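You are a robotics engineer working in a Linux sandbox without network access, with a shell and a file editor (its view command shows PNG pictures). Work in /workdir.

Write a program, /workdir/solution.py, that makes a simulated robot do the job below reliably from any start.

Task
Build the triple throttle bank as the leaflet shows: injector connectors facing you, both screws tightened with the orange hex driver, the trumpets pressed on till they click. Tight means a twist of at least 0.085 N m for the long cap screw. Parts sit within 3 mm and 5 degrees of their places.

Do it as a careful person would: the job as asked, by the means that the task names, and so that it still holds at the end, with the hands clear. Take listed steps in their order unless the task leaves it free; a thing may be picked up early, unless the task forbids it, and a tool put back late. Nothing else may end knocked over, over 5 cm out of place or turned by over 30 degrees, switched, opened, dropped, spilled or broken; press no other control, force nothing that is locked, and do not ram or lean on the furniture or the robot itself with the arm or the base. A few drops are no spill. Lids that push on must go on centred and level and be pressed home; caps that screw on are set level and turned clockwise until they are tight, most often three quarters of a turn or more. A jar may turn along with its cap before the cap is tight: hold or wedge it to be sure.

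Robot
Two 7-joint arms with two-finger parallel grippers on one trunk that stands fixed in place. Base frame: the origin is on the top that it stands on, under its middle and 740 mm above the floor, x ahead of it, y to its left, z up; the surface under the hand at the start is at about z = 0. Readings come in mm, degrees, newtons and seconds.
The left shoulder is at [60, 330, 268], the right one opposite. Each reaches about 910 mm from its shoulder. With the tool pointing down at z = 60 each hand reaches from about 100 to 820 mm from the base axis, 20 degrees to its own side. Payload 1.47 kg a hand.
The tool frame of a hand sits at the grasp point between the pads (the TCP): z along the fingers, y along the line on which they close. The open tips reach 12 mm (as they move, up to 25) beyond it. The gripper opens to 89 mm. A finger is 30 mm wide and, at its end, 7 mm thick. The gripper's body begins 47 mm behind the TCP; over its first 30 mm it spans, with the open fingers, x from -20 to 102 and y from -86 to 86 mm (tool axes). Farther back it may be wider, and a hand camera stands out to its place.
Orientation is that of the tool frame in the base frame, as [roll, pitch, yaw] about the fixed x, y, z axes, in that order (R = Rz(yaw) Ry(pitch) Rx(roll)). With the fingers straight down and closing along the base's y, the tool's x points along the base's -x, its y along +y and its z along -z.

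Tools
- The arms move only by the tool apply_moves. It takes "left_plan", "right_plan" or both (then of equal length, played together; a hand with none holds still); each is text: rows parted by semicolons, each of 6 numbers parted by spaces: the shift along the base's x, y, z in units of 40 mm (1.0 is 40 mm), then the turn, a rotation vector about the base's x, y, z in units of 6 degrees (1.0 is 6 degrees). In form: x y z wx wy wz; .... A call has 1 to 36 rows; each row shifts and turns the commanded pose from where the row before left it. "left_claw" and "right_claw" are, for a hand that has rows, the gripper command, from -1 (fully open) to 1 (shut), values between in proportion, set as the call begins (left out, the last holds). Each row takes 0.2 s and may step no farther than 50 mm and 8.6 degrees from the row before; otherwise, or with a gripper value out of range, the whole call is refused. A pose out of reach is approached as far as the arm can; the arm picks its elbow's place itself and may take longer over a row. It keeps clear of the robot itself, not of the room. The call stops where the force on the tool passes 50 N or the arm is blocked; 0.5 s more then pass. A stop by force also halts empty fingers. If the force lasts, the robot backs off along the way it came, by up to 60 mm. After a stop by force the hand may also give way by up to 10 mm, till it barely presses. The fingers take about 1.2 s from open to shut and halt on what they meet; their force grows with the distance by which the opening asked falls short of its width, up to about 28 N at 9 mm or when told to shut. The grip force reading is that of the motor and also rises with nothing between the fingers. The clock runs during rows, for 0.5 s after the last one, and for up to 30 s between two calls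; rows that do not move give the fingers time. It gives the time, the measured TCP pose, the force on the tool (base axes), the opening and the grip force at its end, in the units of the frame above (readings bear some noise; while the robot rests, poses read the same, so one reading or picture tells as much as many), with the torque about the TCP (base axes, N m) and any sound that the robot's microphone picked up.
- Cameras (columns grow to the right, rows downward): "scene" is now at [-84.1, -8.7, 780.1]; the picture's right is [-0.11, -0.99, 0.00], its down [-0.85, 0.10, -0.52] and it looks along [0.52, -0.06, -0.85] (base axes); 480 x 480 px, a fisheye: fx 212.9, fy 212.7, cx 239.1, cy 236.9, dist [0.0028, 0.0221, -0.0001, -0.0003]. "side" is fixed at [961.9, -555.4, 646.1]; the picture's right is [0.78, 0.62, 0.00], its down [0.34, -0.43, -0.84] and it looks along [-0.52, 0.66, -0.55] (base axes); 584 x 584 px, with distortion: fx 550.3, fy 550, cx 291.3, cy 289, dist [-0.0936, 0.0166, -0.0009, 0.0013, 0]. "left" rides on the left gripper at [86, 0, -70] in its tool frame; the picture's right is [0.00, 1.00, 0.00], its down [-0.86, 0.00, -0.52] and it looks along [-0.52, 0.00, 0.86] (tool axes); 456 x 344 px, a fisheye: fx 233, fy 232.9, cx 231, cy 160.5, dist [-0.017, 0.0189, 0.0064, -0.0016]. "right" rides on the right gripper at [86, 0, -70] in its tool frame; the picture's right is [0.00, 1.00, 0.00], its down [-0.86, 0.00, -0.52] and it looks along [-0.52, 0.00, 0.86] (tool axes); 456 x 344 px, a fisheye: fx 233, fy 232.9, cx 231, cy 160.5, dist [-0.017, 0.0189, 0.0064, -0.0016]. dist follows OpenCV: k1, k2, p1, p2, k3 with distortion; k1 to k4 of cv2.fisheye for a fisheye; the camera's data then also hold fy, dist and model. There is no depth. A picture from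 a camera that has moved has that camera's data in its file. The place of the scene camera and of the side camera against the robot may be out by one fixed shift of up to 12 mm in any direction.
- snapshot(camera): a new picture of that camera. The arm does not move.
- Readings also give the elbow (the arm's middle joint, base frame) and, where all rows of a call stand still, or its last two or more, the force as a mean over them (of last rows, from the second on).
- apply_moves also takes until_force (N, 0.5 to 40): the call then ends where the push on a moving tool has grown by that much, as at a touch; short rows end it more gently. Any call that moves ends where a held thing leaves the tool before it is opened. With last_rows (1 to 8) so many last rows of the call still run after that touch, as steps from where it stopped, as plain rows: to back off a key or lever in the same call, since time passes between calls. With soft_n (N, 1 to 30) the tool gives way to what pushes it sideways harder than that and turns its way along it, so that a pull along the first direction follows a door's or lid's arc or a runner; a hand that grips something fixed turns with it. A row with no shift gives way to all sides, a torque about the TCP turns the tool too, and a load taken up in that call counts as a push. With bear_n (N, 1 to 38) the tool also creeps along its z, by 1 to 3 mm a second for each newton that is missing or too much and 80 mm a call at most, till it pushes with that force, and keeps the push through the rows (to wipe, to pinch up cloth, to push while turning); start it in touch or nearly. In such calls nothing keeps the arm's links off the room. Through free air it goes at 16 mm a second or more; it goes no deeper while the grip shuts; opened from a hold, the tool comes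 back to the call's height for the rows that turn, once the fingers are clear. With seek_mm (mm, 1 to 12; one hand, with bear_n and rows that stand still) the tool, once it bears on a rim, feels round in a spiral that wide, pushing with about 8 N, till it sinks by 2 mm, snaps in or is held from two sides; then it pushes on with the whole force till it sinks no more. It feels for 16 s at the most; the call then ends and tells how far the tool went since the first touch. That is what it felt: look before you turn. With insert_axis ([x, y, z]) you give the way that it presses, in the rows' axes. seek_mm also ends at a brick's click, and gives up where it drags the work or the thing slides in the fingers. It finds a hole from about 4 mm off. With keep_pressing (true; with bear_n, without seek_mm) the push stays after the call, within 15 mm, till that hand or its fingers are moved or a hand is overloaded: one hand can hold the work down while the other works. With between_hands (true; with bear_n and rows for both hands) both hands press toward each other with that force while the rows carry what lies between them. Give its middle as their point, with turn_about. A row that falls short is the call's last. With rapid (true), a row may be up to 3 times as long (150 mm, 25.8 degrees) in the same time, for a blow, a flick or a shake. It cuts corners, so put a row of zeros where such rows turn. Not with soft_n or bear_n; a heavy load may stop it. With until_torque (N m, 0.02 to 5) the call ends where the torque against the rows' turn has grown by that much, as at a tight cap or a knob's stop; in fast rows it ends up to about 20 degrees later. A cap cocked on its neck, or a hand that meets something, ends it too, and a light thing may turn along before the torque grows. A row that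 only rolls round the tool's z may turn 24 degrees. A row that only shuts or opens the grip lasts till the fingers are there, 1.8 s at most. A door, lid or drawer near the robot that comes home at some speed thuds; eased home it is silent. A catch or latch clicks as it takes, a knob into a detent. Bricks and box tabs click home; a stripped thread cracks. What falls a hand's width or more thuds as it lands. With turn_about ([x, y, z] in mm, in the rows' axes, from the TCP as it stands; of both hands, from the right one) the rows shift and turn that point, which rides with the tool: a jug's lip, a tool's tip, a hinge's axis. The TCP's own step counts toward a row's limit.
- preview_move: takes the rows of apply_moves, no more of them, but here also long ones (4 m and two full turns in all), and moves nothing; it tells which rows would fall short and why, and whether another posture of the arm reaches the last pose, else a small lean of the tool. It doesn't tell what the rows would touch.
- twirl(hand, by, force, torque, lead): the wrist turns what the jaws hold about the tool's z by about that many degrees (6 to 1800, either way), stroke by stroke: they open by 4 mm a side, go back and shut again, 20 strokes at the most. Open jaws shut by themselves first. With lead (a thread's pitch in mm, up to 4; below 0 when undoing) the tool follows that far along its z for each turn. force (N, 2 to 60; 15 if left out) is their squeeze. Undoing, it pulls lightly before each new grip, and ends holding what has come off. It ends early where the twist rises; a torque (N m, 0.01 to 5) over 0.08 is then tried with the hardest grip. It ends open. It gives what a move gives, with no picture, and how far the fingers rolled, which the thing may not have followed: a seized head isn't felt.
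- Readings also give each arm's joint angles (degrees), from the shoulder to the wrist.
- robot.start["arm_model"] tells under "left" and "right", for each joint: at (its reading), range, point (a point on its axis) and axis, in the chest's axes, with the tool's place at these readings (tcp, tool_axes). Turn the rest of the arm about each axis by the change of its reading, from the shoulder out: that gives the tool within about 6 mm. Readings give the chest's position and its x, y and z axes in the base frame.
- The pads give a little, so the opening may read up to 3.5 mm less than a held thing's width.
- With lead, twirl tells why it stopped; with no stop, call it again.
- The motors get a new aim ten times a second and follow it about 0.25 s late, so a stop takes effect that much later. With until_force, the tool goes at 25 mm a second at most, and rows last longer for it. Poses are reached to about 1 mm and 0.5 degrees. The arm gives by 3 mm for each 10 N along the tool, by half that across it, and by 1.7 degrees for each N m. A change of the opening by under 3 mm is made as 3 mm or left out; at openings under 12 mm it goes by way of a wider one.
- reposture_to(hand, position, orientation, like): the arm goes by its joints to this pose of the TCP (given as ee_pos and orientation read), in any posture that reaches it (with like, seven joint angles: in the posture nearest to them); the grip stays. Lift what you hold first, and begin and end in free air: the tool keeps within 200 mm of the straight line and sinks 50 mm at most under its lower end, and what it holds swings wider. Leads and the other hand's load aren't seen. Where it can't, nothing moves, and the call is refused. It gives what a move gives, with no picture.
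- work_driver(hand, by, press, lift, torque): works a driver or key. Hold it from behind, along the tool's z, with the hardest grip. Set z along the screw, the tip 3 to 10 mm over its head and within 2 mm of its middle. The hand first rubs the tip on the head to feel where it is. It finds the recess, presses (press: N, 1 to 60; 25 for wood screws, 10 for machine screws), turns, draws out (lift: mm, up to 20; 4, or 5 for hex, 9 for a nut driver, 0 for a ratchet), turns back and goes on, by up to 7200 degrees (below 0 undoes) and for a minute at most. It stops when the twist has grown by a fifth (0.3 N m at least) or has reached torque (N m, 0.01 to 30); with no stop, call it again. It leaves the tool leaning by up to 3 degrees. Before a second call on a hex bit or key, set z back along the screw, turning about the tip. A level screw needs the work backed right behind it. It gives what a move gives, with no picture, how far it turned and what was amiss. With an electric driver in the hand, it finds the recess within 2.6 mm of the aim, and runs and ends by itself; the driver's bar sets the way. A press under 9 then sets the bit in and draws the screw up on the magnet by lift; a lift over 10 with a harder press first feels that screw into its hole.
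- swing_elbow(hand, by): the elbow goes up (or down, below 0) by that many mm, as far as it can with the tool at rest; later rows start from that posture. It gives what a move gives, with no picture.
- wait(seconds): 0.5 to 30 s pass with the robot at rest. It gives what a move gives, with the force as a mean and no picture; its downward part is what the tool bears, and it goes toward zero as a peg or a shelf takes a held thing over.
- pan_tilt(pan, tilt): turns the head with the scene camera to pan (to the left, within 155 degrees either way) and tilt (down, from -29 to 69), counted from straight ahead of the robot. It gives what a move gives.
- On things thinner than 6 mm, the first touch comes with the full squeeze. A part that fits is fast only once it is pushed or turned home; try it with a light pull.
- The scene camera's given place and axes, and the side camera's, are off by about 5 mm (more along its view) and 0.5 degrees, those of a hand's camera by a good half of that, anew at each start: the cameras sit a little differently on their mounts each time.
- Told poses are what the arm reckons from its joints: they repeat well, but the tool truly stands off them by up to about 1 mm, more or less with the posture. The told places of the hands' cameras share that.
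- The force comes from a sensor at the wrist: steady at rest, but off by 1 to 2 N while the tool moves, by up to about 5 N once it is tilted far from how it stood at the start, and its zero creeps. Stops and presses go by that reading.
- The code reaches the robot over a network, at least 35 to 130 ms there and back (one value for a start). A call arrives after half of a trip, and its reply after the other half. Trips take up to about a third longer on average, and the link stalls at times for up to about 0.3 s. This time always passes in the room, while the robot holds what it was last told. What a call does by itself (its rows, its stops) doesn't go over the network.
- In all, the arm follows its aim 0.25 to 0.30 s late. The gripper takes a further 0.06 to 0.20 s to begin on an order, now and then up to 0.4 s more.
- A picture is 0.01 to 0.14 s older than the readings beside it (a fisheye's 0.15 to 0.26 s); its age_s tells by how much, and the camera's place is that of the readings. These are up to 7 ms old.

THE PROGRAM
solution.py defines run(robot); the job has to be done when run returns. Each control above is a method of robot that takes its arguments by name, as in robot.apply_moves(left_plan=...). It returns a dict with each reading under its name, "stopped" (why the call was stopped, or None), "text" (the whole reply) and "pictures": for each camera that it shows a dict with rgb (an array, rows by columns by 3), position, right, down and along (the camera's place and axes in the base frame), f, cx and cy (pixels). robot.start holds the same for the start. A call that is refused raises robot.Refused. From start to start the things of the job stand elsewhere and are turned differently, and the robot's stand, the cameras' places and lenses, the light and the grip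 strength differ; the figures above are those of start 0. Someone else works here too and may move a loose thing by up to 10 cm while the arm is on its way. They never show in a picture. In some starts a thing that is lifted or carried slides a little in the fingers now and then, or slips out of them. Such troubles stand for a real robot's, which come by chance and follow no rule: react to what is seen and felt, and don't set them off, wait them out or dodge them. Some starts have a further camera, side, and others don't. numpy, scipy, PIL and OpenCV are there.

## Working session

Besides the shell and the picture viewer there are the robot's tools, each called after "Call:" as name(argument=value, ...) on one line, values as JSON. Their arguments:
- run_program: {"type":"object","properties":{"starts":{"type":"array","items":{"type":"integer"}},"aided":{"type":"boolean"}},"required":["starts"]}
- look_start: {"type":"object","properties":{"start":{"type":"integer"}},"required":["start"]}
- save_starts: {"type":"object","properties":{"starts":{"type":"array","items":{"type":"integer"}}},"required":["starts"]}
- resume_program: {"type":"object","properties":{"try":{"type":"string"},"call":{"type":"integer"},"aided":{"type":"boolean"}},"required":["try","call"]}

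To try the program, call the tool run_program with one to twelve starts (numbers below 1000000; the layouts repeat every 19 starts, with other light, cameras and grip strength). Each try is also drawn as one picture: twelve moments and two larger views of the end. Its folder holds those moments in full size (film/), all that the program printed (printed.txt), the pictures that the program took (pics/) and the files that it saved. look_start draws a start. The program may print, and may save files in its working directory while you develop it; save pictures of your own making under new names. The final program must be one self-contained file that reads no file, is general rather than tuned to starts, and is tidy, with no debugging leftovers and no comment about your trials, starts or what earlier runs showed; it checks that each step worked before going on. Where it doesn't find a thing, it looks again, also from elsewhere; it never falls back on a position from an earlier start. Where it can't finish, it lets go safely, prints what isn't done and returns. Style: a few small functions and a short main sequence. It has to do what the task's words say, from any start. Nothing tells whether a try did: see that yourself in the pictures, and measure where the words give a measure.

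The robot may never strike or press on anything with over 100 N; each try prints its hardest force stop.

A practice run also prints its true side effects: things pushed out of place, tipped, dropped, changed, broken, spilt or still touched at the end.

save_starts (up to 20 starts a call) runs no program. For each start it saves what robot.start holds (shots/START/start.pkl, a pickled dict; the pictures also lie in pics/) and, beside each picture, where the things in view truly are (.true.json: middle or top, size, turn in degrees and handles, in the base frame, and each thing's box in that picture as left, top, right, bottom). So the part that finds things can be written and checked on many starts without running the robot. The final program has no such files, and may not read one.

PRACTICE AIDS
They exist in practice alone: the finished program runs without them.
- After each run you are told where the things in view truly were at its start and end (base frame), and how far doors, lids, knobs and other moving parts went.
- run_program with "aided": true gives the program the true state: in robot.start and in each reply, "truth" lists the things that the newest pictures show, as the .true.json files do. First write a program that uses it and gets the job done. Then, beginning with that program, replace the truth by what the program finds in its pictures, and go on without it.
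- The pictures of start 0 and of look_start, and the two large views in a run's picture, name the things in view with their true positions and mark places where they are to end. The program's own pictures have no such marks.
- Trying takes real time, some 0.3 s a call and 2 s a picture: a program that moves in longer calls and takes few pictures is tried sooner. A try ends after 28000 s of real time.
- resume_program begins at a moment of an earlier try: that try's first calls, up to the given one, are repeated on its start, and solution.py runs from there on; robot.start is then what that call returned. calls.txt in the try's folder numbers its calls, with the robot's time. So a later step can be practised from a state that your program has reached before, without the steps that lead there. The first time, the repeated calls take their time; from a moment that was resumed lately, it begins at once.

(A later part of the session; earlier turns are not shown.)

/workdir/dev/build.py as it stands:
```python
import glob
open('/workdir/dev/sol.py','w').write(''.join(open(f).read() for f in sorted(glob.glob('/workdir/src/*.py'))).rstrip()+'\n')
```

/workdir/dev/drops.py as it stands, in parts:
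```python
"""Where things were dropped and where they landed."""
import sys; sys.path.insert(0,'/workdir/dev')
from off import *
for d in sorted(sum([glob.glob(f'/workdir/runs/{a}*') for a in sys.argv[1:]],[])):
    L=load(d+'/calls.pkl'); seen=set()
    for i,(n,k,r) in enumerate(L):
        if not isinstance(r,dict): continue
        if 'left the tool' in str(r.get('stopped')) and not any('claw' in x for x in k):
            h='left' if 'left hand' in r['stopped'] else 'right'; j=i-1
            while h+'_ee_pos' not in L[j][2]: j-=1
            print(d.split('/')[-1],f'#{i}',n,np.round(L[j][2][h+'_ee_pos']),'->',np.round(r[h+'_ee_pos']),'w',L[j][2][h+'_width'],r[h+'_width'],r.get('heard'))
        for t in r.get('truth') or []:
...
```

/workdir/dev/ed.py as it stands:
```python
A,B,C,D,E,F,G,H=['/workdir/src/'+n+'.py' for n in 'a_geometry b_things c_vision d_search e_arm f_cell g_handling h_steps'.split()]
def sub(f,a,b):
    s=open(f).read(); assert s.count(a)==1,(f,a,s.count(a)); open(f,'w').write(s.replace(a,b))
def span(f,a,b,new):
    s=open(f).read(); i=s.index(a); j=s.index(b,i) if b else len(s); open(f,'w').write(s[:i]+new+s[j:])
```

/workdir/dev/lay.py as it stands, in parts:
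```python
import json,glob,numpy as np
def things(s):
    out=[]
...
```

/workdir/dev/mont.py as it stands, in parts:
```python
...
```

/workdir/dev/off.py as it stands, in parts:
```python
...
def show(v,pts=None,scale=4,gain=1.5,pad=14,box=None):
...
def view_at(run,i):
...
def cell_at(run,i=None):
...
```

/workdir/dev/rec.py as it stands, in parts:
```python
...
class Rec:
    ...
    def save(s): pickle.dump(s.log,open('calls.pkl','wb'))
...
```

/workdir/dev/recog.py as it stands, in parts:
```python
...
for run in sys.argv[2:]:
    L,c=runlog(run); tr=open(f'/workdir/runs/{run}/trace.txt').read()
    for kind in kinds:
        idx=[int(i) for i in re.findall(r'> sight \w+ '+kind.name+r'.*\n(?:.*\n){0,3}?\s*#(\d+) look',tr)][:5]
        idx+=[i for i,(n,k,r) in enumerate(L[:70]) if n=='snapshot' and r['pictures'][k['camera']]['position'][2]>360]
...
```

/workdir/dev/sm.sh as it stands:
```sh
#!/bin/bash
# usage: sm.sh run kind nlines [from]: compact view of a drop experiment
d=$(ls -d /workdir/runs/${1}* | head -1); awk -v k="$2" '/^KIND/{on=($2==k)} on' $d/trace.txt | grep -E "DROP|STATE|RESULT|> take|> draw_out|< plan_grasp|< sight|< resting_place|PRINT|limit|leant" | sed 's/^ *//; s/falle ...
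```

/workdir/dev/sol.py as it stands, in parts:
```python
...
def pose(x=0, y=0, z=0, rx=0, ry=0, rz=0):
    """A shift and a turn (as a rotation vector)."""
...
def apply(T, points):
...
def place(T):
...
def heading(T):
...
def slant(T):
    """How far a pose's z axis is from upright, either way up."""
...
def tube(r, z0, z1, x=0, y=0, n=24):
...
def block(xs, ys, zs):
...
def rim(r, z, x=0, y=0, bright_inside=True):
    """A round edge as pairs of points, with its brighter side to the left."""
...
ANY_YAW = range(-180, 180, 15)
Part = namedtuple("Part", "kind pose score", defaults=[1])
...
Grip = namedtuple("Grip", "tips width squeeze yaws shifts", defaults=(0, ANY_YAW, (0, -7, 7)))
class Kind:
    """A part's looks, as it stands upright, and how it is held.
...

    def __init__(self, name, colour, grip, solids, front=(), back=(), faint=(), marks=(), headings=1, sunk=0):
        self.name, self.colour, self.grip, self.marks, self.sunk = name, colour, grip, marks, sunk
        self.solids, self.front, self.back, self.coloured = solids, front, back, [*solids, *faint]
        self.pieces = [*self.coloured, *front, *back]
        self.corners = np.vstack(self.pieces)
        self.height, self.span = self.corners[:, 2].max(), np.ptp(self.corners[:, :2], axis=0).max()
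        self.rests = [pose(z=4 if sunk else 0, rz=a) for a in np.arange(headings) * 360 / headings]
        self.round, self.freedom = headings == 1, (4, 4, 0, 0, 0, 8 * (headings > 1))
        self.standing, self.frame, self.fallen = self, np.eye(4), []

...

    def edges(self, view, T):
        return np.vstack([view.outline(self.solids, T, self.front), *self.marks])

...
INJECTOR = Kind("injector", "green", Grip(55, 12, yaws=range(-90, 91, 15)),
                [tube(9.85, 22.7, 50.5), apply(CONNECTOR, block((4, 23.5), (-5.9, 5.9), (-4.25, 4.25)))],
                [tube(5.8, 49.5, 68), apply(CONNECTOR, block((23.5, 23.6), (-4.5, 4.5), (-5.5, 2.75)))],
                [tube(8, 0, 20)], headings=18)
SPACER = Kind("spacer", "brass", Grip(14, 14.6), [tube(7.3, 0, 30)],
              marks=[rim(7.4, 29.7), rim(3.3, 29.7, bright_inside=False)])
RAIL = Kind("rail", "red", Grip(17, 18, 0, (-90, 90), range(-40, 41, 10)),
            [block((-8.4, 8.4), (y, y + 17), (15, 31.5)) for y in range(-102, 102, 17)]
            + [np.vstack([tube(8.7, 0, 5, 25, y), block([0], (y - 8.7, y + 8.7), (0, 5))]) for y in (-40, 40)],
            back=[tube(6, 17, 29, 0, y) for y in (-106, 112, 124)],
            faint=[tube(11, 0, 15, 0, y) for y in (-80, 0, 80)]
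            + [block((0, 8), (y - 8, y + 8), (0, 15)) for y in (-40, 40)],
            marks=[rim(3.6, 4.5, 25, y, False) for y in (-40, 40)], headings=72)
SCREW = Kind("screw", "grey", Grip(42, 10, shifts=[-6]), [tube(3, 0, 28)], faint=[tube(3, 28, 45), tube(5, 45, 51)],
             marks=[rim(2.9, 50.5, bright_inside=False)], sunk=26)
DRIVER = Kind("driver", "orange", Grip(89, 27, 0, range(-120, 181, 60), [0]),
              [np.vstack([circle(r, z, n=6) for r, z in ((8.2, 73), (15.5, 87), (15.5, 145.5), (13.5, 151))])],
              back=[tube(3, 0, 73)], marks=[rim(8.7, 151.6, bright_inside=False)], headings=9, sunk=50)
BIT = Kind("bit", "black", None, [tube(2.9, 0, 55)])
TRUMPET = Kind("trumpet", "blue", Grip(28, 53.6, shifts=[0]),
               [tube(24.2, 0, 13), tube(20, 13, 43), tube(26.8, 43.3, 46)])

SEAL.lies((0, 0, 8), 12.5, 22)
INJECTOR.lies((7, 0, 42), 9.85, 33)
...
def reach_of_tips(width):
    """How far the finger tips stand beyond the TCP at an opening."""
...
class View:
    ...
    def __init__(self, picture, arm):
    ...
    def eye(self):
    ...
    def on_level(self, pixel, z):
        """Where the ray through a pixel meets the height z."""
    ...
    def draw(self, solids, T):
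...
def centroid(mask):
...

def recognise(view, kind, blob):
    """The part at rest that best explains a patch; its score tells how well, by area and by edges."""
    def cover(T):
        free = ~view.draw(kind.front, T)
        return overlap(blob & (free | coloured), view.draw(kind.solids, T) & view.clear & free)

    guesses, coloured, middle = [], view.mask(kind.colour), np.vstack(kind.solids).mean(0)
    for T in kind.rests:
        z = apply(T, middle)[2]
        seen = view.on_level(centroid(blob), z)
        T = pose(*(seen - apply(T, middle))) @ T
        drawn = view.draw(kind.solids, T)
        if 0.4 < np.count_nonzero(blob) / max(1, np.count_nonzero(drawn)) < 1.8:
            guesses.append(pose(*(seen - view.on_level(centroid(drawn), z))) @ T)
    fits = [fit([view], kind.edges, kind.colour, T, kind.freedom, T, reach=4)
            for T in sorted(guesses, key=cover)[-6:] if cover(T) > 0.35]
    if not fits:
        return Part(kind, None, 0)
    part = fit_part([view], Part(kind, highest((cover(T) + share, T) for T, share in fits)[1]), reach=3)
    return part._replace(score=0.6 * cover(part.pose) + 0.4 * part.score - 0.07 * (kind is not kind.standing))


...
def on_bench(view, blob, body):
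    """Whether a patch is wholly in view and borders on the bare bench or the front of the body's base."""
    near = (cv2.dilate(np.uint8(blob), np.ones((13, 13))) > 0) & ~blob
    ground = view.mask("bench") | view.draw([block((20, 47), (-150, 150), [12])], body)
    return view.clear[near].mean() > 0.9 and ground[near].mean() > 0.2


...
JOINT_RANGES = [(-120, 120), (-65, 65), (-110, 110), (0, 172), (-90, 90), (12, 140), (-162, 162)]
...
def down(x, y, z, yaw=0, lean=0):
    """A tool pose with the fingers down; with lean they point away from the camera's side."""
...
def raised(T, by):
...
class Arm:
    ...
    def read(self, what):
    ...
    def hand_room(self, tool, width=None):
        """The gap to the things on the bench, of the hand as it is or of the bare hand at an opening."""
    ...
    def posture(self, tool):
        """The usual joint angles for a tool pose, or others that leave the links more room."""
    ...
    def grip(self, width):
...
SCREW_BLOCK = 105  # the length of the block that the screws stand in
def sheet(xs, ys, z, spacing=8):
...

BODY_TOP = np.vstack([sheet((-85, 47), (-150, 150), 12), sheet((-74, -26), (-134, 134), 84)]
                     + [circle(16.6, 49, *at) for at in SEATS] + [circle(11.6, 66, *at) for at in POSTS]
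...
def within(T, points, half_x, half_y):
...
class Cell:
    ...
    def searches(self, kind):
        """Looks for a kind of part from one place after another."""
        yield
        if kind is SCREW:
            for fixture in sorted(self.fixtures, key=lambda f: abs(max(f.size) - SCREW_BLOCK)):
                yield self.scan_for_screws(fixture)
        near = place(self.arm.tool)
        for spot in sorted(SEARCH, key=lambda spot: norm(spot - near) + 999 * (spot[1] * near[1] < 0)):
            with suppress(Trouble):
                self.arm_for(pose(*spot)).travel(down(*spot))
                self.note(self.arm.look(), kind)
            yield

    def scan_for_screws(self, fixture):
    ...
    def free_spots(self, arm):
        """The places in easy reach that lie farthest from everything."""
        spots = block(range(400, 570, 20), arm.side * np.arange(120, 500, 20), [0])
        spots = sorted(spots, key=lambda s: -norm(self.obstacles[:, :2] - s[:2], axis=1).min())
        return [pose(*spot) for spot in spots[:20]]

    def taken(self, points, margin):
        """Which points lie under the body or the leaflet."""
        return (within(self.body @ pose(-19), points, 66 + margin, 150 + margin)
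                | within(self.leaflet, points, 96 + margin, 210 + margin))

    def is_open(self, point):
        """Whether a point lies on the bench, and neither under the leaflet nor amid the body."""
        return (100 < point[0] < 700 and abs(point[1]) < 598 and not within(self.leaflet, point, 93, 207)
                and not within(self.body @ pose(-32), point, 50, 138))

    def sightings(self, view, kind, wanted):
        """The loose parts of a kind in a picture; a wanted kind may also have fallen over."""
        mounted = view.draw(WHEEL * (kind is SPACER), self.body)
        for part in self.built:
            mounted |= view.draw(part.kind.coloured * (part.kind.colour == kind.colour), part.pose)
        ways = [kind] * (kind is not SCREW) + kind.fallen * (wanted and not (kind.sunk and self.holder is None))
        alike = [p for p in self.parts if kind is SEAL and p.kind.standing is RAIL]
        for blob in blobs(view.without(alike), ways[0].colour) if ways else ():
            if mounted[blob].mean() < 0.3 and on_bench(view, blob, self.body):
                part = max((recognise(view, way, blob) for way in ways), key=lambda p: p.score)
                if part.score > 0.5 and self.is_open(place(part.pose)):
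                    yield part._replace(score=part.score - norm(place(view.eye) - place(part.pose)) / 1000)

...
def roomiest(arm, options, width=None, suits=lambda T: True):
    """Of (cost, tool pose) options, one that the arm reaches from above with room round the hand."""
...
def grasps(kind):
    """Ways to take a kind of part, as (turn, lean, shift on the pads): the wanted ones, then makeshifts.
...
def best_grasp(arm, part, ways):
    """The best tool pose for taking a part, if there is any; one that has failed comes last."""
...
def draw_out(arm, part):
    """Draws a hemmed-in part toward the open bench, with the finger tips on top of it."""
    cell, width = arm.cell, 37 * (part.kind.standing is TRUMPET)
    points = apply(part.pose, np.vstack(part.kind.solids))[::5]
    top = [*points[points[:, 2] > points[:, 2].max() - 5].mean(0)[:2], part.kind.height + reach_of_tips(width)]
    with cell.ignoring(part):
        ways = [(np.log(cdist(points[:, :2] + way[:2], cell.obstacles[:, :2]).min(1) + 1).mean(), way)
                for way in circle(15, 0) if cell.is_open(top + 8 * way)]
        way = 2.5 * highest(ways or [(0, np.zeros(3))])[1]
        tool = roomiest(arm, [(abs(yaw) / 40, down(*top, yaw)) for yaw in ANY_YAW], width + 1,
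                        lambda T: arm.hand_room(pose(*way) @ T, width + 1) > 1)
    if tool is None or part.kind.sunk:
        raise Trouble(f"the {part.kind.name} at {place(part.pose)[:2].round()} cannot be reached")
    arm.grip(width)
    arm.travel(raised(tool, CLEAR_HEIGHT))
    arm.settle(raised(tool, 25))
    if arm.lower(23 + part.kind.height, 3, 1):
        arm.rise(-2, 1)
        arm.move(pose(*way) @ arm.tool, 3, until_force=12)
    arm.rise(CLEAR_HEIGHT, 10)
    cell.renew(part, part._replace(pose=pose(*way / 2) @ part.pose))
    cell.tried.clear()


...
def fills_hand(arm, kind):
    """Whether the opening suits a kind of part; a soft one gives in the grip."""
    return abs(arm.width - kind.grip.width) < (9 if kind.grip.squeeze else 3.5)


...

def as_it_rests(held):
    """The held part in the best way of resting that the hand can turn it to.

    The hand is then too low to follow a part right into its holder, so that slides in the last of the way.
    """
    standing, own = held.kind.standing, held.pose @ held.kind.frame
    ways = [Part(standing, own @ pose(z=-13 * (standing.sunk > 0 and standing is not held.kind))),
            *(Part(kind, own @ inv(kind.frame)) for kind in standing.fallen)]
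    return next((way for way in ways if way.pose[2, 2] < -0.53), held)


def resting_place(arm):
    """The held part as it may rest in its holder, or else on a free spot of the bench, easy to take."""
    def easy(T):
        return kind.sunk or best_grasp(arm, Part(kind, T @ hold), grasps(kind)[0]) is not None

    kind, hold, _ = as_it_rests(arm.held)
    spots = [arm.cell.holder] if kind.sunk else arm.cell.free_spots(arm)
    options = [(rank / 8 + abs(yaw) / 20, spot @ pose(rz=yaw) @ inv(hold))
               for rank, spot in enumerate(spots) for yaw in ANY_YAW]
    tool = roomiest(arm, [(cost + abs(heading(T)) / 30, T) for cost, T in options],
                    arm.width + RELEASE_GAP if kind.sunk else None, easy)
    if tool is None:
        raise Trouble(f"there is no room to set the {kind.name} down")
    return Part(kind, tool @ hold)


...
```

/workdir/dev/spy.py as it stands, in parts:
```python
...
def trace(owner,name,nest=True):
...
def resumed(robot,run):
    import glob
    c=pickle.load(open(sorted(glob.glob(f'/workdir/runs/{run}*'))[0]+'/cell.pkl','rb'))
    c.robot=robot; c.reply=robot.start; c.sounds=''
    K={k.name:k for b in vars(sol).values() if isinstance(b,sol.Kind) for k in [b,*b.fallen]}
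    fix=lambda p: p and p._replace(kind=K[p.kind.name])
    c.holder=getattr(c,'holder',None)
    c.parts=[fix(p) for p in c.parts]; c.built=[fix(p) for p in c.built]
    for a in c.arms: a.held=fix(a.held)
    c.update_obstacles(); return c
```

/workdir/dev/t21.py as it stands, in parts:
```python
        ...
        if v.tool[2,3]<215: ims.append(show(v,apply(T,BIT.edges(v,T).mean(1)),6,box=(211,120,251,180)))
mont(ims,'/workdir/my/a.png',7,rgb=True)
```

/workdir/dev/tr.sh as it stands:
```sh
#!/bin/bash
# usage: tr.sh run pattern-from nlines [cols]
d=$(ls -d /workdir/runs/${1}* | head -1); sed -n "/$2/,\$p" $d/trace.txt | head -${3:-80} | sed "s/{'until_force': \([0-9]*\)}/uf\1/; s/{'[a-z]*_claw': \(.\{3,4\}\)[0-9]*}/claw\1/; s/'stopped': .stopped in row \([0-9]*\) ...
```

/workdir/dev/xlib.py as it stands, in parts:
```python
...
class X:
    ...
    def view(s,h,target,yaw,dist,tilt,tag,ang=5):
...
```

```bash
cd /workdir/dev && awk '/^KIND/{on=($2=="injector")} on' ../runs/047_start4/trace.txt | grep -E -A9 "< resting_place injector" | grep -E "HELD|SLIDE|TOUCH|changed|resting" | sed 's/^ *//' | cut -c1-140 | head -24; cat > t34.py <<'E'
from off import *
for run in ('047_start4','047_start13'):
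    c=cell_at(run); a=next(a for a in c.arms if a.held); kind,hold,_=as_it_rests(a.held); print(run,a.name,a.held.kind.name,kind.name,slant(hold))
    n=dict(all=0,room=0,up=0,post=0,easy=0)
    for spot in c.free_spots(a):
        for yaw in ANY_YAW:
            T=spot@pose(rz=yaw)@inv(hold); n['all']+=1; room=a.hand_room(T)
            if room<1: continue
            n['room']+=1
            if not all(a.posture(raised(T,z)) is not None for z in (0,80)): continue
            n['post']+=1
            n['easy']+=best_grasp(a,Part(kind,T@hold),grasps(kind)[0]) is not None
    print(n,[tuple(place(s)[:2].astype(int).tolist()) for s in c.free_spots(a)])
E
python3 t34.py
```

```text
< resting_place injector[540.0 -400.0 0.0 h-0.0] s1.00
#1214 HELD injector err(tool) [-1.8 -1.   1.2] tilt 0 dyaw -8 w 34.1
SLIDE green [-0.   0.1  1.2] tilt 0.0 s0.56
< resting_place injector[540.0 -400.0 0.0 h-0.0] s1.00
#1346 HELD injector err(tool) [-2.2 -0.2  1.9] tilt 2 dyaw -9 w 34.5
SLIDE green [-0.   0.6  1. ] tilt 0.0 s0.47
< resting_place injector[540.0 -400.0 -0.0 h0.0] s1.00
#1419 HELD injector err(tool) [-2.1 -0.   1.4] tilt 2 dyaw -9 w 34.5
SLIDE green [-0.   0.4  1.3] tilt 0.0 s0.53
< resting_place injector[540.0 -400.0 0.0 h-0.0] s1.00
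#1492 HELD injector err(tool) [-1.2  0.6 -1.8] tilt 1 dyaw 15 w 34.1
SLIDE green [0.  0.7 1.1] tilt 0.0 s0.51
< resting_place injector[520.0 -240.0 -0.0 h-0.0] s1.00
< resting_place injector[540.0 -400.0 0.0 h0.0] s1.00
#1614 HELD injector err(tool) [-1.7 -0.2 -0.4] tilt 3 dyaw -9 w 34.5
SLIDE green [-0.   0.1  0.3] tilt 0.0 s0.56
047_start4 left fallen rail fallen rail 48.10406912772091
{'all': 480, 'room': 51, 'up': 0, 'post': 8, 'easy': 4} [(400, 200), (400, 220), (400, 240), (560, 120), (480, 400), (560, 140), (460, 420), (480, 420), (480, 440), (480, 460), (500, 380), (400, 180), (480, 480), (560, 160), (500, 480), (560, 200), (500, 360), (560, 180), (560, 220), (560, 240)]
047_start13 right fallen rail fallen rail 48.28540564420748
{'all': 480, 'room': 51, 'up': 0, 'post': 9, 'easy': 3} [(560, -320), (560, -300), (560, -160), (560, -120), (560, -140), (540, -320), (560, -180), (480, -480), (520, -340), (560, -340), (540, -340), (560, -280), (460, -400), (460, -440), (460, -480), (460, -460), (460, -420), (460, -380), (540, -300), (560, -200)]
```

```bash
cd /workdir/dev && python3 - <<'E'
from ed import *
for f in ('off.py','spy.py'):
    s=open(f).read()
    s=s.replace("K={k.name:k for b","K={(k.name,k.frame.round(1).tobytes()):k for b").replace("kind=K[p.kind.name]","kind=K[p.kind.name,p.kind.frame.round(1).tobytes()]")
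    open(f,'w').write(s)
E
python3 t34.py; python3 drops.py 026_start1 034_start1 034_start9 035_start1 035_start7 036_start7 035_start16 036_start9 2>&1 | cut -c1-150
```

```text
047_start4 left fallen rail rail 56.103977419001765
{'all': 480, 'room': 13, 'up': 0, 'post': 0, 'easy': 0} [(400, 200), (400, 220), (400, 240), (560, 120), (480, 400), (560, 140), (460, 420), (480, 420), (480, 440), (480, 460), (500, 380), (400, 180), (480, 480), (560, 160), (500, 480), (560, 200), (500, 360), (560, 180), (560, 220), (560, 240)]
047_start13 right fallen rail rail 56.284160103980426
{'all': 480, 'room': 28, 'up': 0, 'post': 0, 'easy': 0} [(560, -320), (560, -300), (560, -160), (560, -120), (560, -140), (560, -180), (480, -480), (560, -340), (540, -320), (540, -340), (560, -280), (460, -400), (460, -440), (460, -480), (460, -460), (460, -420), (460, -380), (540, -300), (560, -200), (560, -260)]
     lying #82 seat seal [625.0, -273.0, 12.0] tilt 90
026_start1 #145 apply_moves [ 446. -214.   42.] -> [ 447. -214.   58.] w 22.0 20.9 None
     lying #179 seat seal [629.0, -270.0, 12.0] tilt 90
026_start10 #899 apply_moves [401.  55. 142.] -> [401.  55. 155.] w 52.8 41.6 None
034_start1 #83 apply_moves [554. -95.  38.] -> [554. -95. 107.] w 21.6 20.0 None
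034_start1 #198 apply_moves [ 579. -254.  108.] -> [ 579. -254.   88.] w 22.0 20.5 None
034_start9 #892 apply_moves [569. 212.  61.] -> [569. 211. 128.] w 53.3 27.6 None
035_start1 #136 reposture_to [ 545. -150.  108.] -> [509. -91. 111.] w 22.0 20.9 None
     lying #469 rail spacer [513.0, -277.0, 14.0] tilt 86
035_start7 #470 reposture_to [ 488. -277.  118.] -> [ 488. -277.  118.] w 8.4 0.0 None
     lying #470 rail spacer [497.0, -280.0, 7.0] tilt 90
036_start7 #134 apply_moves [449. -24.  83.] -> [450. -24.  76.] w 21.2 21.2 None
036_start7 #298 reposture_to [521. -36. 151.] -> [ 568. -171.  138.] w 18.0 0.0 thud
     lying #298 fuel rail [522.0, -109.0, 28.0] tilt 90
```

```bash
cd /workdir/dev && cat > t34.py <<'E'
from off import *
import time, collections
for run in ('047_start4','047_start13'):
    c=cell_at(run); a=next(a for a in c.arms if a.held); kind,hold,_=as_it_rests(a.held); t=time.time()
    spots=block(range(380,621,30),a.side*np.arange(60,550,30),[0]); spots=sorted(spots,key=lambda s:-norm(c.obstacles[:,:2]-s[:2],axis=1).min())
    ok=[(r,s,T) for r,s in enumerate(spots) for yaw in ANY_YAW if a.hand_room(T:=pose(*s,rz=yaw)@inv(hold))>1]
    print(run,len(spots),len(ok),time.time()-t)
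    for lo in (12,-70):
        sol.JOINT_RANGES[5]=(lo,140)
        good=[(r,*s[:2].astype(int).tolist(),round(heading(T))) for r,s,T in ok if all(a.posture(raised(T,z)) is not None for z in (0,80))]
        print(lo,len(good),good[:14])
E
python3 t34.py
```

```text
047_start4 153 267 4.584602117538452
12 23 [(0, 620, 90, -120), (1, 620, 120, 45), (1, 620, 120, 60), (3, 620, 150, 60), (4, 620, 180, 60), (7, 620, 540, -60), (9, 620, 210, 45), (9, 620, 210, 60), (14, 590, 540, -75), (14, 590, 540, -60), (14, 590, 540, -45), (17, 560, 540, -75), (17, 560, 540, -60), (17, 560, 540, -45)]
-70 23 [(0, 620, 90, -120), (1, 620, 120, 45), (1, 620, 120, 60), (3, 620, 150, 60), (4, 620, 180, 60), (7, 620, 540, -60), (9, 620, 210, 45), (9, 620, 210, 60), (14, 590, 540, -75), (14, 590, 540, -60), (14, 590, 540, -45), (17, 560, 540, -75), (17, 560, 540, -60), (17, 560, 540, -45)]
047_start13 153 287 5.263210773468018
12 2 [(10, 620, -330, -91), (21, 620, -360, -91)]
-70 2 [(10, 620, -330, -91), (21, 620, -360, -91)]
```

```bash
cd /workdir/dev && ./sm.sh 047_start10 trumpet 30 12; ./sm.sh 047_start13 injector 50 20; ./sm.sh 047_start4 seal 30; ./sm.sh 047_start4 trumpet 24
```

```text
take l trumpet[520 479 -0 h-0]
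RESULT trumpet True
DROP trumpet plate|STATE [([598, 170, 23], 0), ([559, 94, 25], 88), ([361, 462, 23], 0)]
< sight f.trumpet[569 83 -0 h-43] s0.57|pg (None False)|> draw_out left f.trumpet[569 83 -0 h-43] s0.57
< sight f.trumpet[555 94 -0 h-51] s0.57|pg ([-10 0 32 h-0 t12] False)|take l f.trumpet[554 94 -0 h-51]
PRINT Trouble: the f.trumpet was missed.
< sight f.trumpet[556 92 -0 h-50] s0.60|pg ([-10 -0 32 h-180 t12] False)|take l f.trumpet[556 92 0 h-51]
PRINT Trouble: the f.trumpet was missed.
< sight f.trumpet[556 89 -0 h-51] s0.58|pg (None False)|> draw_out left f.trumpet[556 89 -0 h-51] s0.58
< sight f.trumpet[542 125 -0 h-56] s0.58|pg (None False)|> draw_out left f.trumpet[542 125 -0 h-56] s0.58
< sight f.trumpet[551 125 0 h-60] s0.60|pg (None False)|> draw_out left f.trumpet[551 125 0 h-60] s0.60
PRINT Trouble: no trumpet was found.
RESULT trumpet False
take r f.injector[482 -319 -0 h1]|rest injector[460 -420 0 h-30] s1.00
< sight injector[462 -418 0 h-44] s0.53|pg ([0 -0 79 h30] True)|take r injector[462 -418 0 h-44]
RESULT injector True
DROP injector plate|STATE [([323, -315, 34], 0), ([486, -122, 21], 90), ([314, -570, 34], 0)]
< sight f.injector[491 -126 0 h-20] s0.41|pg (None False)|> draw_out right f.injector[491 -126 0 h-20] s0.41
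< sight f.injector[514 -135 0 h-12] s0.43|pg (None False)|> draw_out right f.injector[514 -135 0 h-12] s0.43
< sight f.injector[514 -111 -0 h94] s0.30|pg (None False)|> draw_out right f.injector[514 -111 -0 h94] s0.30
< sight f.injector[531 -88 -0 h-10] s0.50|pg ([-9 -0 28 h0 t12] False)|take r f.injector[530 -88 0 h-12]|rest f.injector[500 -320 -0 h0] s1.00
< sight f.injector[487 -312 -0 h20] s0.38|pg ([3 -0 29 h0 t38] False)
< sight f.injector[483 -299 0 h22] s0.42|pg (None False)|> draw_out right f.injector[483 -299 0 h22] s0.42
< sight f.injector[488 -314 -0 h17] s0.41|pg (None False)|> draw_out right f.injector[488 -314 -0 h17] s0.41
< sight f.injector[449 -309 -0 h-12] s0.27|pg ([3 0 29 h-0 t38] False)
< sight f.injector[451 -311 0 h22] s0.42|pg ([3 0 29 h-0 t38] False)
< sight f.injector[449 -309 -0 h-10] s0.28|pg ([3 0 29 h-0 t38] False)
PRINT Trouble: no injector could be picked up.
< sight f.injector[448 -307 -0 h46] s0.26|pg (None False)|> draw_out right f.injector[448 -307 -0 h46] s0.26
< sight f.injector[460 -301 0 h26] s0.43|pg (None False)|> draw_out right f.injector[460 -301 0 h26] s0.43
< sight f.injector[462 -305 -0 h18] s0.40|pg ([-9 -0 28 h0 t12] False)|take r f.injector[458 -307 -0 h18]
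PRINT Trouble: the right hand met something.
< sight f.injector[461 -304 -0 h21] s0.60|pg (None False)|> draw_out right f.injector[461 -304 -0 h21] s0.60
< sight f.injector[462 -306 -0 h16] s0.43
< sight seal[565 -172 -0 h0] s0.75|pg ([-0 -0 28 h15] True)|take r seal[565 -172 -0 h-0]
DROP seal |STATE [([459, -240, 13], 93), ([571, -487, 6], 0), ([412, -213, 13], 90)]
< sight f.seal[457 -238 -0 h137] s0.54|pg ([9 0 28 h0 t12] False)|take r f.seal[457 -239 -0 h138]|rest f.seal[480 -360 0 h0] s1.00
< sight f.seal[481 -360 -0 h-0] s0.66|pg ([3 -0 29 h0 t38] False)|take r f.seal[480 -360 -0 h-1]|rest seal[560 -240 0 h-0] s1.00
< sight seal[558 -239 -0 h0] s0.74|pg ([-0 -0 28 h-0] True)|take r seal[558 -239 -0 h-0]
RESULT seal True
DROP seal plate|STATE [([1342, -724, -727], 90), ([571, -487, 6], 0), ([412, -213, 13], 90)]
< sight f.seal[411 -212 -0 h93] s0.65|pg ([-0 -0 26 h-0] False)|take r f.seal[412 -212 -0 h91]|rest f.seal[480 -260 -0 h-0] s1.00
< sight f.seal[474 -259 -0 h178] s0.64|pg ([0 0 26 h-180] False)|take r f.seal[474 -260 -0 h179]|rest f.seal[520 -240 0 h15] s1.00
< sight f.seal[521 -241 -0 h16] s0.64|pg ([3 -0 29 h0 t38] False)|take r f.seal[521 -241 -0 h17]
< sight trumpet[370 252 -0 h0] s0.72|pg ([-0 0 50 h-15] True)|take l trumpet[370 253 -0 h-0]
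DROP trumpet |STATE [([489, 316, 26], 87), ([563, 434, 23], 0), ([424, 331, 23], 0)]
< sight f.trumpet[480 304 0 h-124] s0.79|pg (None False)|> draw_out left f.trumpet[480 304 0 h-124] s0.79
< sight f.trumpet[475 299 -0 h-120] s0.56|pg (None False)|> draw_out left f.trumpet[475 299 -0 h-120] s0.56
< sight f.trumpet[518 311 -0 h-103] s0.55|pg (None False)|> draw_out left f.trumpet[518 311 -0 h-103] s0.55
PRINT Trouble: the f.trumpet at [518. 312.] cannot be reached.
< sight f.trumpet[523 342 0 h76] s0.25|pg (None False)|> draw_out left f.trumpet[523 342 0 h76] s0.25
< sight f.trumpet[513 312 -0 h-101] s0.57|pg (None False)|> draw_out left f.trumpet[513 312 -0 h-101] s0.57
< sight f.trumpet[492 333 -0 h-104] s0.56|pg (None False)|> draw_out left f.trumpet[492 333 -0 h-104] s0.56
```

```bash
cd /workdir/dev && ./tr.sh 047_start10 'take left fallen trumpet.554' 7 140; python3 - <<'E'
from off import *
from PIL import Image
import re
ims=[]
for run,key in (('047_start13','< sight fallen injector[487'),('047_start13','< sight fallen injector[449'),('047_start10','< sight fallen trumpet[551'),('047_start10','! fetch no trumpet was found')):
    t=open(glob.glob(f'/workdir/runs/{run}/trace.txt')[0]).read()
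    i=t.index(key)
    if 'found' in key: i=t.index('< sight fallen trumpet[551'); i=t.index('> sight',i); n=int(re.search(r'#(\d+) look',t[i:]).group(1))
    else: n=int(re.findall(r'#(\d+) look',t[:i])[-1])
    v=view_at(run,n); c=cell_at(run,n-1)
    P=np.vstack([apply(f.pose,sheet(*np.outer(f.size,(-.5,.5)),32)) for f in c.fixtures])
    ims.append(show(v,P,2,box=[70,20,390,260])); print(n,[(place(f.pose)[:2],f.size) for f in c.fixtures])
Image.fromarray(np.vstack([np.hstack(ims[:2]),np.hstack(ims[2:])])).save('/workdir/my/a.png')
E
```

```text
> take left fallen trumpet[554.7 94.7 -0.0 h-51.2] s0.93 [-10.1 0.0 32.6 h-0.0 t12.0]
#331 424s l [548.0 101.9 87.9 h-51.6 t11.8] F [-0.3 -0.5 -0.6] w 66.0 uf8 
#332 425s l [548.1 102.8 88.7 h-51.1 t11.8] F [ 0.2  0.1 -0.4] w 66.0 uf8 
#333 428s l [548.3 103.1 32.1 h-51.1 t11.8] F [-0.2 -0.4 -0.8] w 66.0 uf8 
#334 429s l [548.3 103.1 32.5 h-51.1 t11.8] F [-0.2 -0.5 -0.8] w 66.0 uf8 
#335 431s l [548.2 102.2 32.7 h-51.1 t11.8] F [-0.3 -0.6 -0.3] w 48.4 claw1.0 
#336 432s l [548.3 102.2 32.7 h-51.1 t11.8] F [-0.4 -0.6 -0.4] w 65.6 claw-0.4 
1150 [(array([570., 225.]), array([62., 40.])), (array([489., 125.]), array([106.,  42.])), (array([ 387., -427.]), array([174.,  46.]))]
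1190 [(array([570., 225.]), array([62., 40.])), (array([489., 125.]), array([106.,  42.])), (array([ 387., -427.]), array([174.,  46.]))]
386 [(array([570., 325.]), array([62., 40.])), (array([488., 225.]), array([106.,  44.])), (array([ 385., -325.]), array([170.,  46.]))]
400 [(array([570., 325.]), array([62., 40.])), (array([488., 225.]), array([106.,  44.])), (array([ 385., -325.]), array([170.,  46.]))]
```

View /workdir/my/a.png

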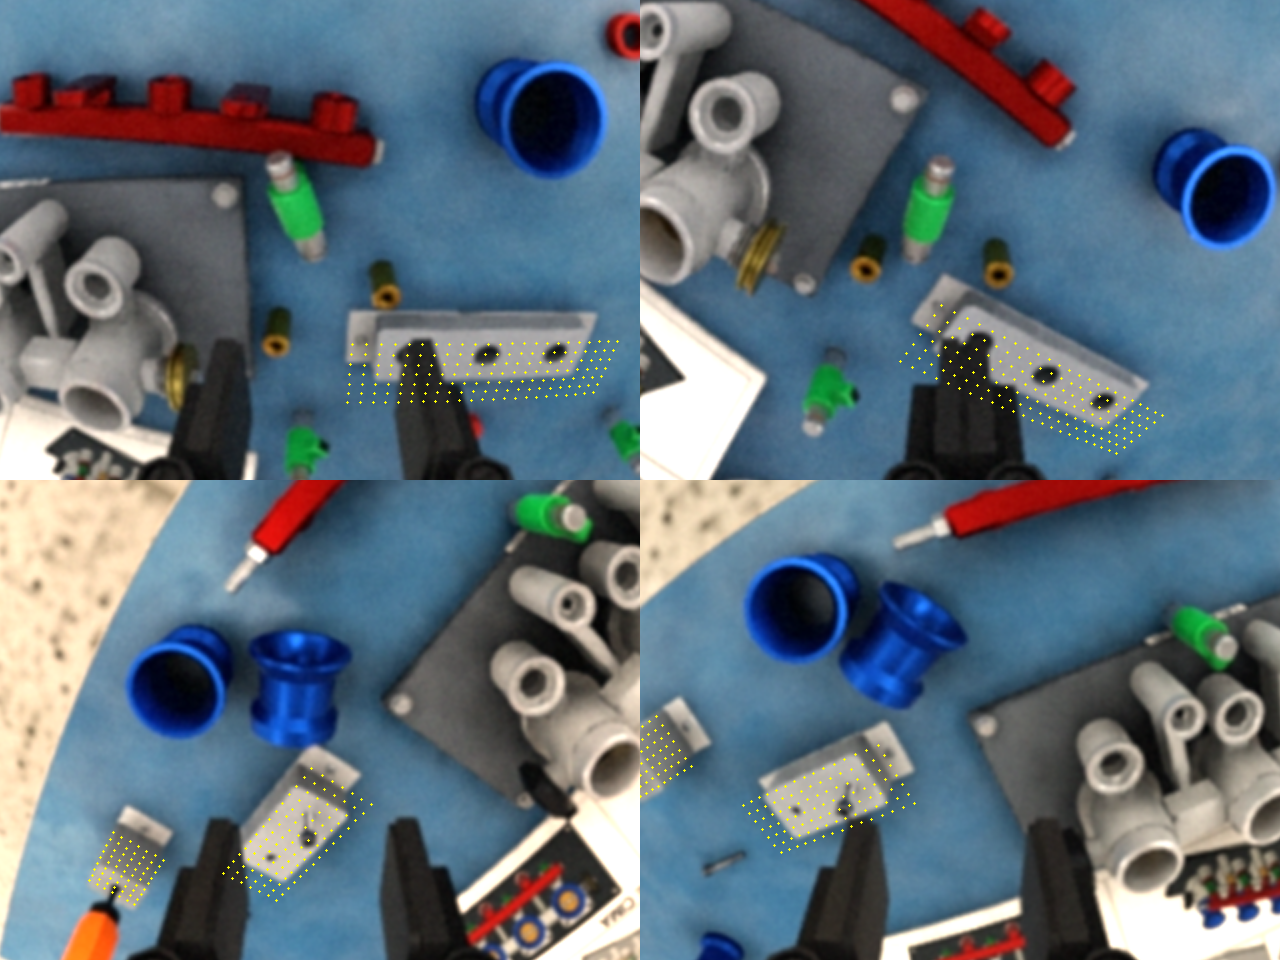

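```bash
cd /workdir/dev && python3 - <<'E'
from ed import *
span(B,'    def __init__(self, name, colour','    def edges(self','''    def __init__(self, name, colour, grip, solids, front=(), back=(), faint=(), marks=(), headings=(0,), sunk=0):
        self.name, self.colour, self.grip, self.marks, self.sunk = name, colour, grip, marks, sunk
        self.solids, self.front, self.back, self.coloured = solids, front, back, [*solids, *faint]
        self.pieces = [*self.coloured, *front, *back]
        self.corners = np.vstack(self.pieces)
        self.height, self.span = self.corners[:, 2].max(), np.ptp(self.corners[:, :2], axis=0).max()
        self.rests = [pose(z=4 if sunk else 0, rz=a) for a in headings]
        self.round = len(headings) == 1
        self.freedom = (4, 4, 0, 0, 0, 0 if self.round else 8)
        self.standing, self.frame, self.poise, self.fallen = self, np.eye(4), np.eye(4), []

    def lies(self, at, height, width, tilt=90, roll=90, tips=1, arc=180, colour=None, poise=np.eye(4)):
        """Adds a way of lying, as a kind whose x runs toward the side that is to come up.

        The point of the part that is given lies at a height over that kind's origin, where it is gripped;
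        that x points within an arc either side of ahead. When it is stood up again, it is let go
        off its place by poise, and settles by itself.
        """
        frame = pose(z=height, ry=tilt) @ pose(rz=roll) @ pose(*np.negative(at))
        groups = [[apply(frame, piece) for piece in group] for group in (self.coloured, self.front, self.back)]
        kind = Kind(f"fallen {self.name}", colour or self.colour, Grip(tips, width, self.grip.squeeze), *groups,
                    headings=range(-arc, arc, 5 if max(self.span, self.height) > 100 else 15))
        kind.standing, kind.frame, kind.poise = self, frame, poise
        if self.span > 100:  # one end may rest on something
            kind.freedom = (4, 4, 3, 3, 0, 8)
        self.fallen.append(kind)

''')
sub(B,'headings=18)','headings=range(0, 360, 20))')
sub(B,'headings=72)','headings=range(0, 360, 5))')
sub(B,'''back=[tube(3, 0, 73)], marks=[rim(8.7, 151.6, bright_inside=False)], headings=9, sunk=50)''','''back=[tube(3, 0, 73)], marks=[rim(8.7, 151.6, bright_inside=False)],
              headings=range(0, 360, 40), sunk=50)''')
span(B,'SEAL.lies(','SEATS =','''SEAL.lies((0, 0, 8), 12.5, 22, arc=90, poise=pose(rx=15))
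INJECTOR.lies((7, 0, 42), 9.85, 33, poise=pose(ry=-4))
INJECTOR.lies((7, 0, 42), 9.85, 33, roll=-90, poise=pose(ry=-4))
INJECTOR.lies((0, 0, 40), 21.8, 19.7, tilt=69, roll=0, tips=12, poise=pose(ry=-4))
SPACER.lies((0, 0, 25), 7.3, 14.6, arc=90)
RAIL.lies((13, 40, 4), 24, 17.4, tilt=94, roll=180, tips=24, poise=pose(ry=-18))
RAIL.lies((30, 40, 16.5), 15, 17.4, tilt=180, roll=180, tips=15)
SCREW.lies((0, 0, 48), 5, 10, tilt=87.5, colour="steel", poise=pose(z=13))
DRIVER.lies((0, 0, 105), 13.5, 30, poise=pose(z=13))
TRUMPET.lies((0, 0, 38), 26.5, 53.6, tilt=86.7, tips=8, poise=pose(rx=15))
TRUMPET.lies((0, 0, 24), 22, 48.4, tilt=180, tips=22)

''')
span(G,'def as_it_rests','def resting_place','''def as_it_rests(held):
    """The held part in the best way of resting that the hand can turn it to."""
    standing = held.kind.standing
    for kind in (standing, *standing.fallen):
        T = held.pose @ held.kind.frame @ inv(kind.frame)
        if T[2, 2] < -0.53:
            return Part(kind, T @ inv(held.kind.poise) if kind is standing else T)
    return held


''')
sub(G,'''    """Whether the opening suits a kind of part; a soft one gives in the grip."""
    return abs(arm.width - kind.grip.width) < (9 if kind.grip.squeeze else 3.5)
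''','''    """Whether the opening suits a kind of part; a soft one gives, and a fallen one may be caught anywhere."""
    spare = 9 if kind.grip.squeeze else 3.5 if kind is kind.standing else 0.45 * kind.grip.width
    return abs(arm.width - kind.grip.width) < spare
''')
sub(G,'''        tool = roomiest(arm, [(abs(yaw) / 40, down(*top, yaw)) for yaw in ANY_YAW], width + 1,
                        lambda T: arm.hand_room(pose(*way) @ T, width + 1) > 1)
''','''        options = [(abs(yaw) / 40 + abs(x), down(*top, yaw) @ pose(x)) for yaw in ANY_YAW for x in (0, -9, 9)]
        tool = roomiest(arm, options, width + 1, lambda T: arm.hand_room(pose(*way) @ T, width + 1) > 1)
''')
sub(G,'''    top = [*points[points[:, 2] > points[:, 2].max() - 5].mean(0)[:2], part.kind.height + reach_of_tips(width)]
''','''    level = points[:, 2].max()
    top = np.r_[points[points[:, 2] > level - 5].mean(0)[:2], level + reach_of_tips(width)]
''')
sub(G,'points = apply(part.pose, np.vstack(part.kind.solids))[::5]','points = apply(part.pose, part.kind.corners)[::5]')
sub(F,'''            for fixture in sorted(self.fixtures, key=lambda f: abs(max(f.size) - SCREW_BLOCK)):
                yield self.scan_for_screws(fixture)
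''','''            for fixture in sorted(self.fixtures, key=lambda f: max(f.size)):
                if max(fixture.size) > 0.8 * SCREW_BLOCK:
                    yield self.scan_for_screws(fixture)
''')
sub(F,'''        spots = block(range(400, 570, 20), arm.side * np.arange(120, 500, 20), [0])
        spots = sorted(spots, key=lambda s: -norm(self.obstacles[:, :2] - s[:2], axis=1).min())
        return [pose(*spot) for spot in spots[:20]]
''','''        spots = block(range(400, 590, 30), arm.side * np.arange(90, 520, 30), [0])
        spots = sorted(spots, key=lambda s: -norm(self.obstacles[:, :2] - s[:2], axis=1).min())
        return [pose(*spot) for spot in spots[:40]]
''')
sub(F,'BODY_TOP = np.vstack([sheet((-85, 47), (-150, 150), 12),','BODY_TOP = np.vstack([sheet((-85, 47), (-150, 150), PLATE - 2),')
sub(F,'''        return (within(self.body @ pose(-19), points, 66 + margin, 150 + margin)
                | within(self.leaflet, points, 96 + margin, 210 + margin))
''','''        return self.on_plate(points, margin) | within(self.leaflet, points, 96 + margin, 210 + margin)
''')
sub(F,'''    def taken(self''','''    def on_plate(self, points, margin=0):
        return within(self.body @ pose(-19), points, 66 + margin, 150 + margin)

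    def taken(self''')
sub(F,'within(self.body @ pose(-32), point, 50, 138))','within(self.body @ pose(-32), point, 50, 100))')
sub(F,'''                part = max((recognise(view, way, blob) for way in ways), key=lambda p: p.score)
''','''                floor = PLATE * self.on_plate(view.on_level(centroid(blob), PLATE + 10))
                part = max((recognise(view, way, blob, floor) for way in ways), key=lambda p: p.score)
''')
sub(C,'def recognise(view, kind, blob):','def recognise(view, kind, blob, floor):')
sub(C,'''        z = apply(T, middle)[2]
''','''        z = apply(T, middle)[2] + floor
''')
sub(D,'view.draw([block((20, 47), (-150, 150), [12])], body)','view.draw([block((-24, 47), (-150, 150), [PLATE])], body)')
sub(B,'SEATS =',"PLATE = 12  # the height of the body's base plate\nSEATS =")
E
python3 build.py; grep -n "recognise(" *.py | grep -v "^sol.py" | cut -c1-140; sed -n '/^def recognise/,/^def fit_part/p' ../src/c_vision.py; cat dry.py | head -60
```

```text
recog.py:17:                t=t[0]; qs=[recognise(v,k,b) for k in [kind,*kind.fallen]]; q=qs[0]
t23.py:9:        q=recognise(v,INJECTOR,b)
t25.py:12:        if norm(centroid(b)-u)<15: recognise(v,SPACER,b)
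t30.py:9:                ps=[recognise(v,k,b) for k in ways]; p=max(ps,key=lambda p:p.score)
t7.py:13:        v=G[t]; C=[recognise(v,K,b) for b in blobs(v,K.colour)]; C=[c for c in C if c[0]>0.4]
t9.py:6:        s,T=recognise(v,DRIVER,b); print(v.i,b.sum(),centroid(b),on_bench(v,b),s,None if T is None else place(T))
def recognise(view, kind, blob, floor):
    """The part at rest that best explains a patch; its score tells how well, by area and by edges."""
    def cover(T):
        free = ~view.draw(kind.front, T)
        return overlap(blob & (free | coloured), view.draw(kind.solids, T) & view.clear & free)

    guesses, coloured, middle = [], view.mask(kind.colour), np.vstack(kind.solids).mean(0)
    for T in kind.rests:
        z = apply(T, middle)[2] + floor
        seen = view.on_level(centroid(blob), z)
        T = pose(*(seen - apply(T, middle))) @ T
        drawn = view.draw(kind.solids, T)
        if 0.4 < np.count_nonzero(blob) / max(1, np.count_nonzero(drawn)) < 1.8:
            guesses.append(pose(*(seen - view.on_level(centroid(drawn), z))) @ T)
    fits = [fit([view], kind.edges, kind.colour, T, kind.freedom, T, reach=4)
            for T in sorted(guesses, key=cover)[-6:] if cover(T) > 0.35]
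    if not fits:
        return Part(kind, None, 0)
    part = fit_part([view], Part(kind, highest((cover(T) + share, T) for T, share in fits)[1]), reach=3)
    return part._replace(score=0.6 * cover(part.pose) + 0.4 * part.score - 0.07 * (kind is not kind.standing))


def fit_part(views, part, freedom=None, **options):
"""Kinematic dry run: no pictures, perfect knowledge; reports planning troubles and least gaps."""
import sys; sys.path.insert(0,'/workdir/dev')
from reach import *
class Fake:
    class Refused(Exception): pass
    def __init__(s,c): s.c=c; s.r=dict(c.reply,stopped=None); c.robot=s; s.min=dict(link=(99,0),j6=(99,0)); s.tag=''; s.n=0
    def set(s,a,q):
        T=a.joints(q)[0]; s.r=dict(s.r); s.r[a.name+'_joint angles']=q; s.r[a.name+'_ee_pos']=place(T)
        s.r[a.name+'_orientation']=Rotation.from_matrix(T[:3,:3]).as_euler('xyz',degrees=True)
        for k,v in (('link',a.link_room(q)),('j6',abs(q[5]))): s.min[k]=min(s.min[k],(round(v),s.tag))
    def reposture_to(s,hand,like,**k): s.n+=1; s.set(s.c.arms[hand=='left'],np.array(like)); return s.r
    def wait(s,**k): return s.r
    def apply_moves(s,**k):
        a=s.c.arms['left_plan' in k]; s.r=dict(s.r)
        if a.name+'_claw' in k:
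            w=44.5*(1-k[a.name+'_claw']); s.r[a.name+'_width']=w if w>0 else s.width; return s.r
        d=np.array([[float(x) for x in r.split()] for r in k[a.name+'_plan'].split(';')]).sum(0)
        G=pose(*(place(a.tool)+40*d[:3]),*6*d[3:]); G[:3,:3]=G[:3,:3]@a.tool[:3,:3]; q=a.read('joint angles')
        for _ in range(40):
            T,p,ax=a.joints(q); e=np.r_[(place(G)-place(T))/5,turn_between(T,G)]
            if abs(e).max()<0.01: break
            J=np.c_[np.radians(np.cross(ax,place(T)-p))/5,ax].T; st=np.linalg.pinv(J)@e; q=q+st*min(1,4/abs(st).max()); q[3]=min(q[3],175)
        if abs(e).max()>0.3: print('   SHORT',s.tag,e)
        s.set(a,q); return s.r
class V:
    def __init__(s,a): s.tool=a.tool
sol.Arm.look=lambda a: V(a)
sol.fit_part=lambda views,part,*a,**k: part
sol.body_seen=lambda arm,view: arm.body
sol.check_hold=lambda arm: V(arm)
sol.seen_at=lambda arm,kind,home: pose(z=-1)
sol.feel_in=lambda arm,tool,*a: (arm.move(tool))
sol.Arm.push=lambda a,f: setattr(a.cell,'sounds','snap')
sol.Arm.lower=lambda a,*k: a.rise(-14)
sol.drive=lambda a: True; sol.twist=lambda a: 1
sol.face_connector=lambda cell,at: (reach_for(cell,(at[0]+29,at[1],73),26).rise(60))
sol.STEPS[:]=[(w,p,[getattr(sol,f.__name__,f) for f in fs]) for w,p,fs in sol.STEPS[1:]]
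_forget=sol.Cell.forget; _take=sol.take
def forget(c,p): c.last=p; _forget(c,p)
sol.Cell.forget=forget
sol.Cell.note=lambda c,v,w=None: (c.parts.append(c.last._replace(score=1)),c.update_obstacles())
def take(arm,part,hold):
    R=arm.cell.robot; R.width=part.kind.grip.width; R.tag=f'{part.kind.name}{place(part.pose)[:2].astype(int)}h{heading(part.pose):.0f}l{slant(part.pose@hold):.0f}'; R.takes.append(R.tag); _take(arm,part,hold)
sol.take=take
sol.Cell.searches=lambda c,k: iter([None])
def fresh(s):
    c=cell_of(s); R=Fake(c); R.takes=[]; c.reply=R.r
    for a in c.arms: R.set(a,a.posture(down(420,470*a.side,320)))
    c.reply=R.r; return c,R
def jitter(c,rng,by):
    for i,p in enumerate(c.parts):
        if p.kind.sunk: continue
        for _ in range(50):
            T=pose(*rng.uniform(-by,by,2))@p.pose@pose(rz=rng.uniform(-180,180)*(1 if p.kind is not RAIL else 0.1))
            c.update_obstacles(without=p); P=apply(T,p.kind.corners)
            low=c.obstacles[c.obstacles[:,2]<60]
            if min(norm(low[:,:2]-q[:2],axis=1).min() for q in P[::7])>14 and not c.taken(P,10).any() and norm(abs(place(T))[:2]-(60,330))>140 and abs(T[1,3])<580 and T[0,3]<650:
                c.parts[i]=p._replace(pose=T); break
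    c.update_obstacles()
def go(c,R,label):
```

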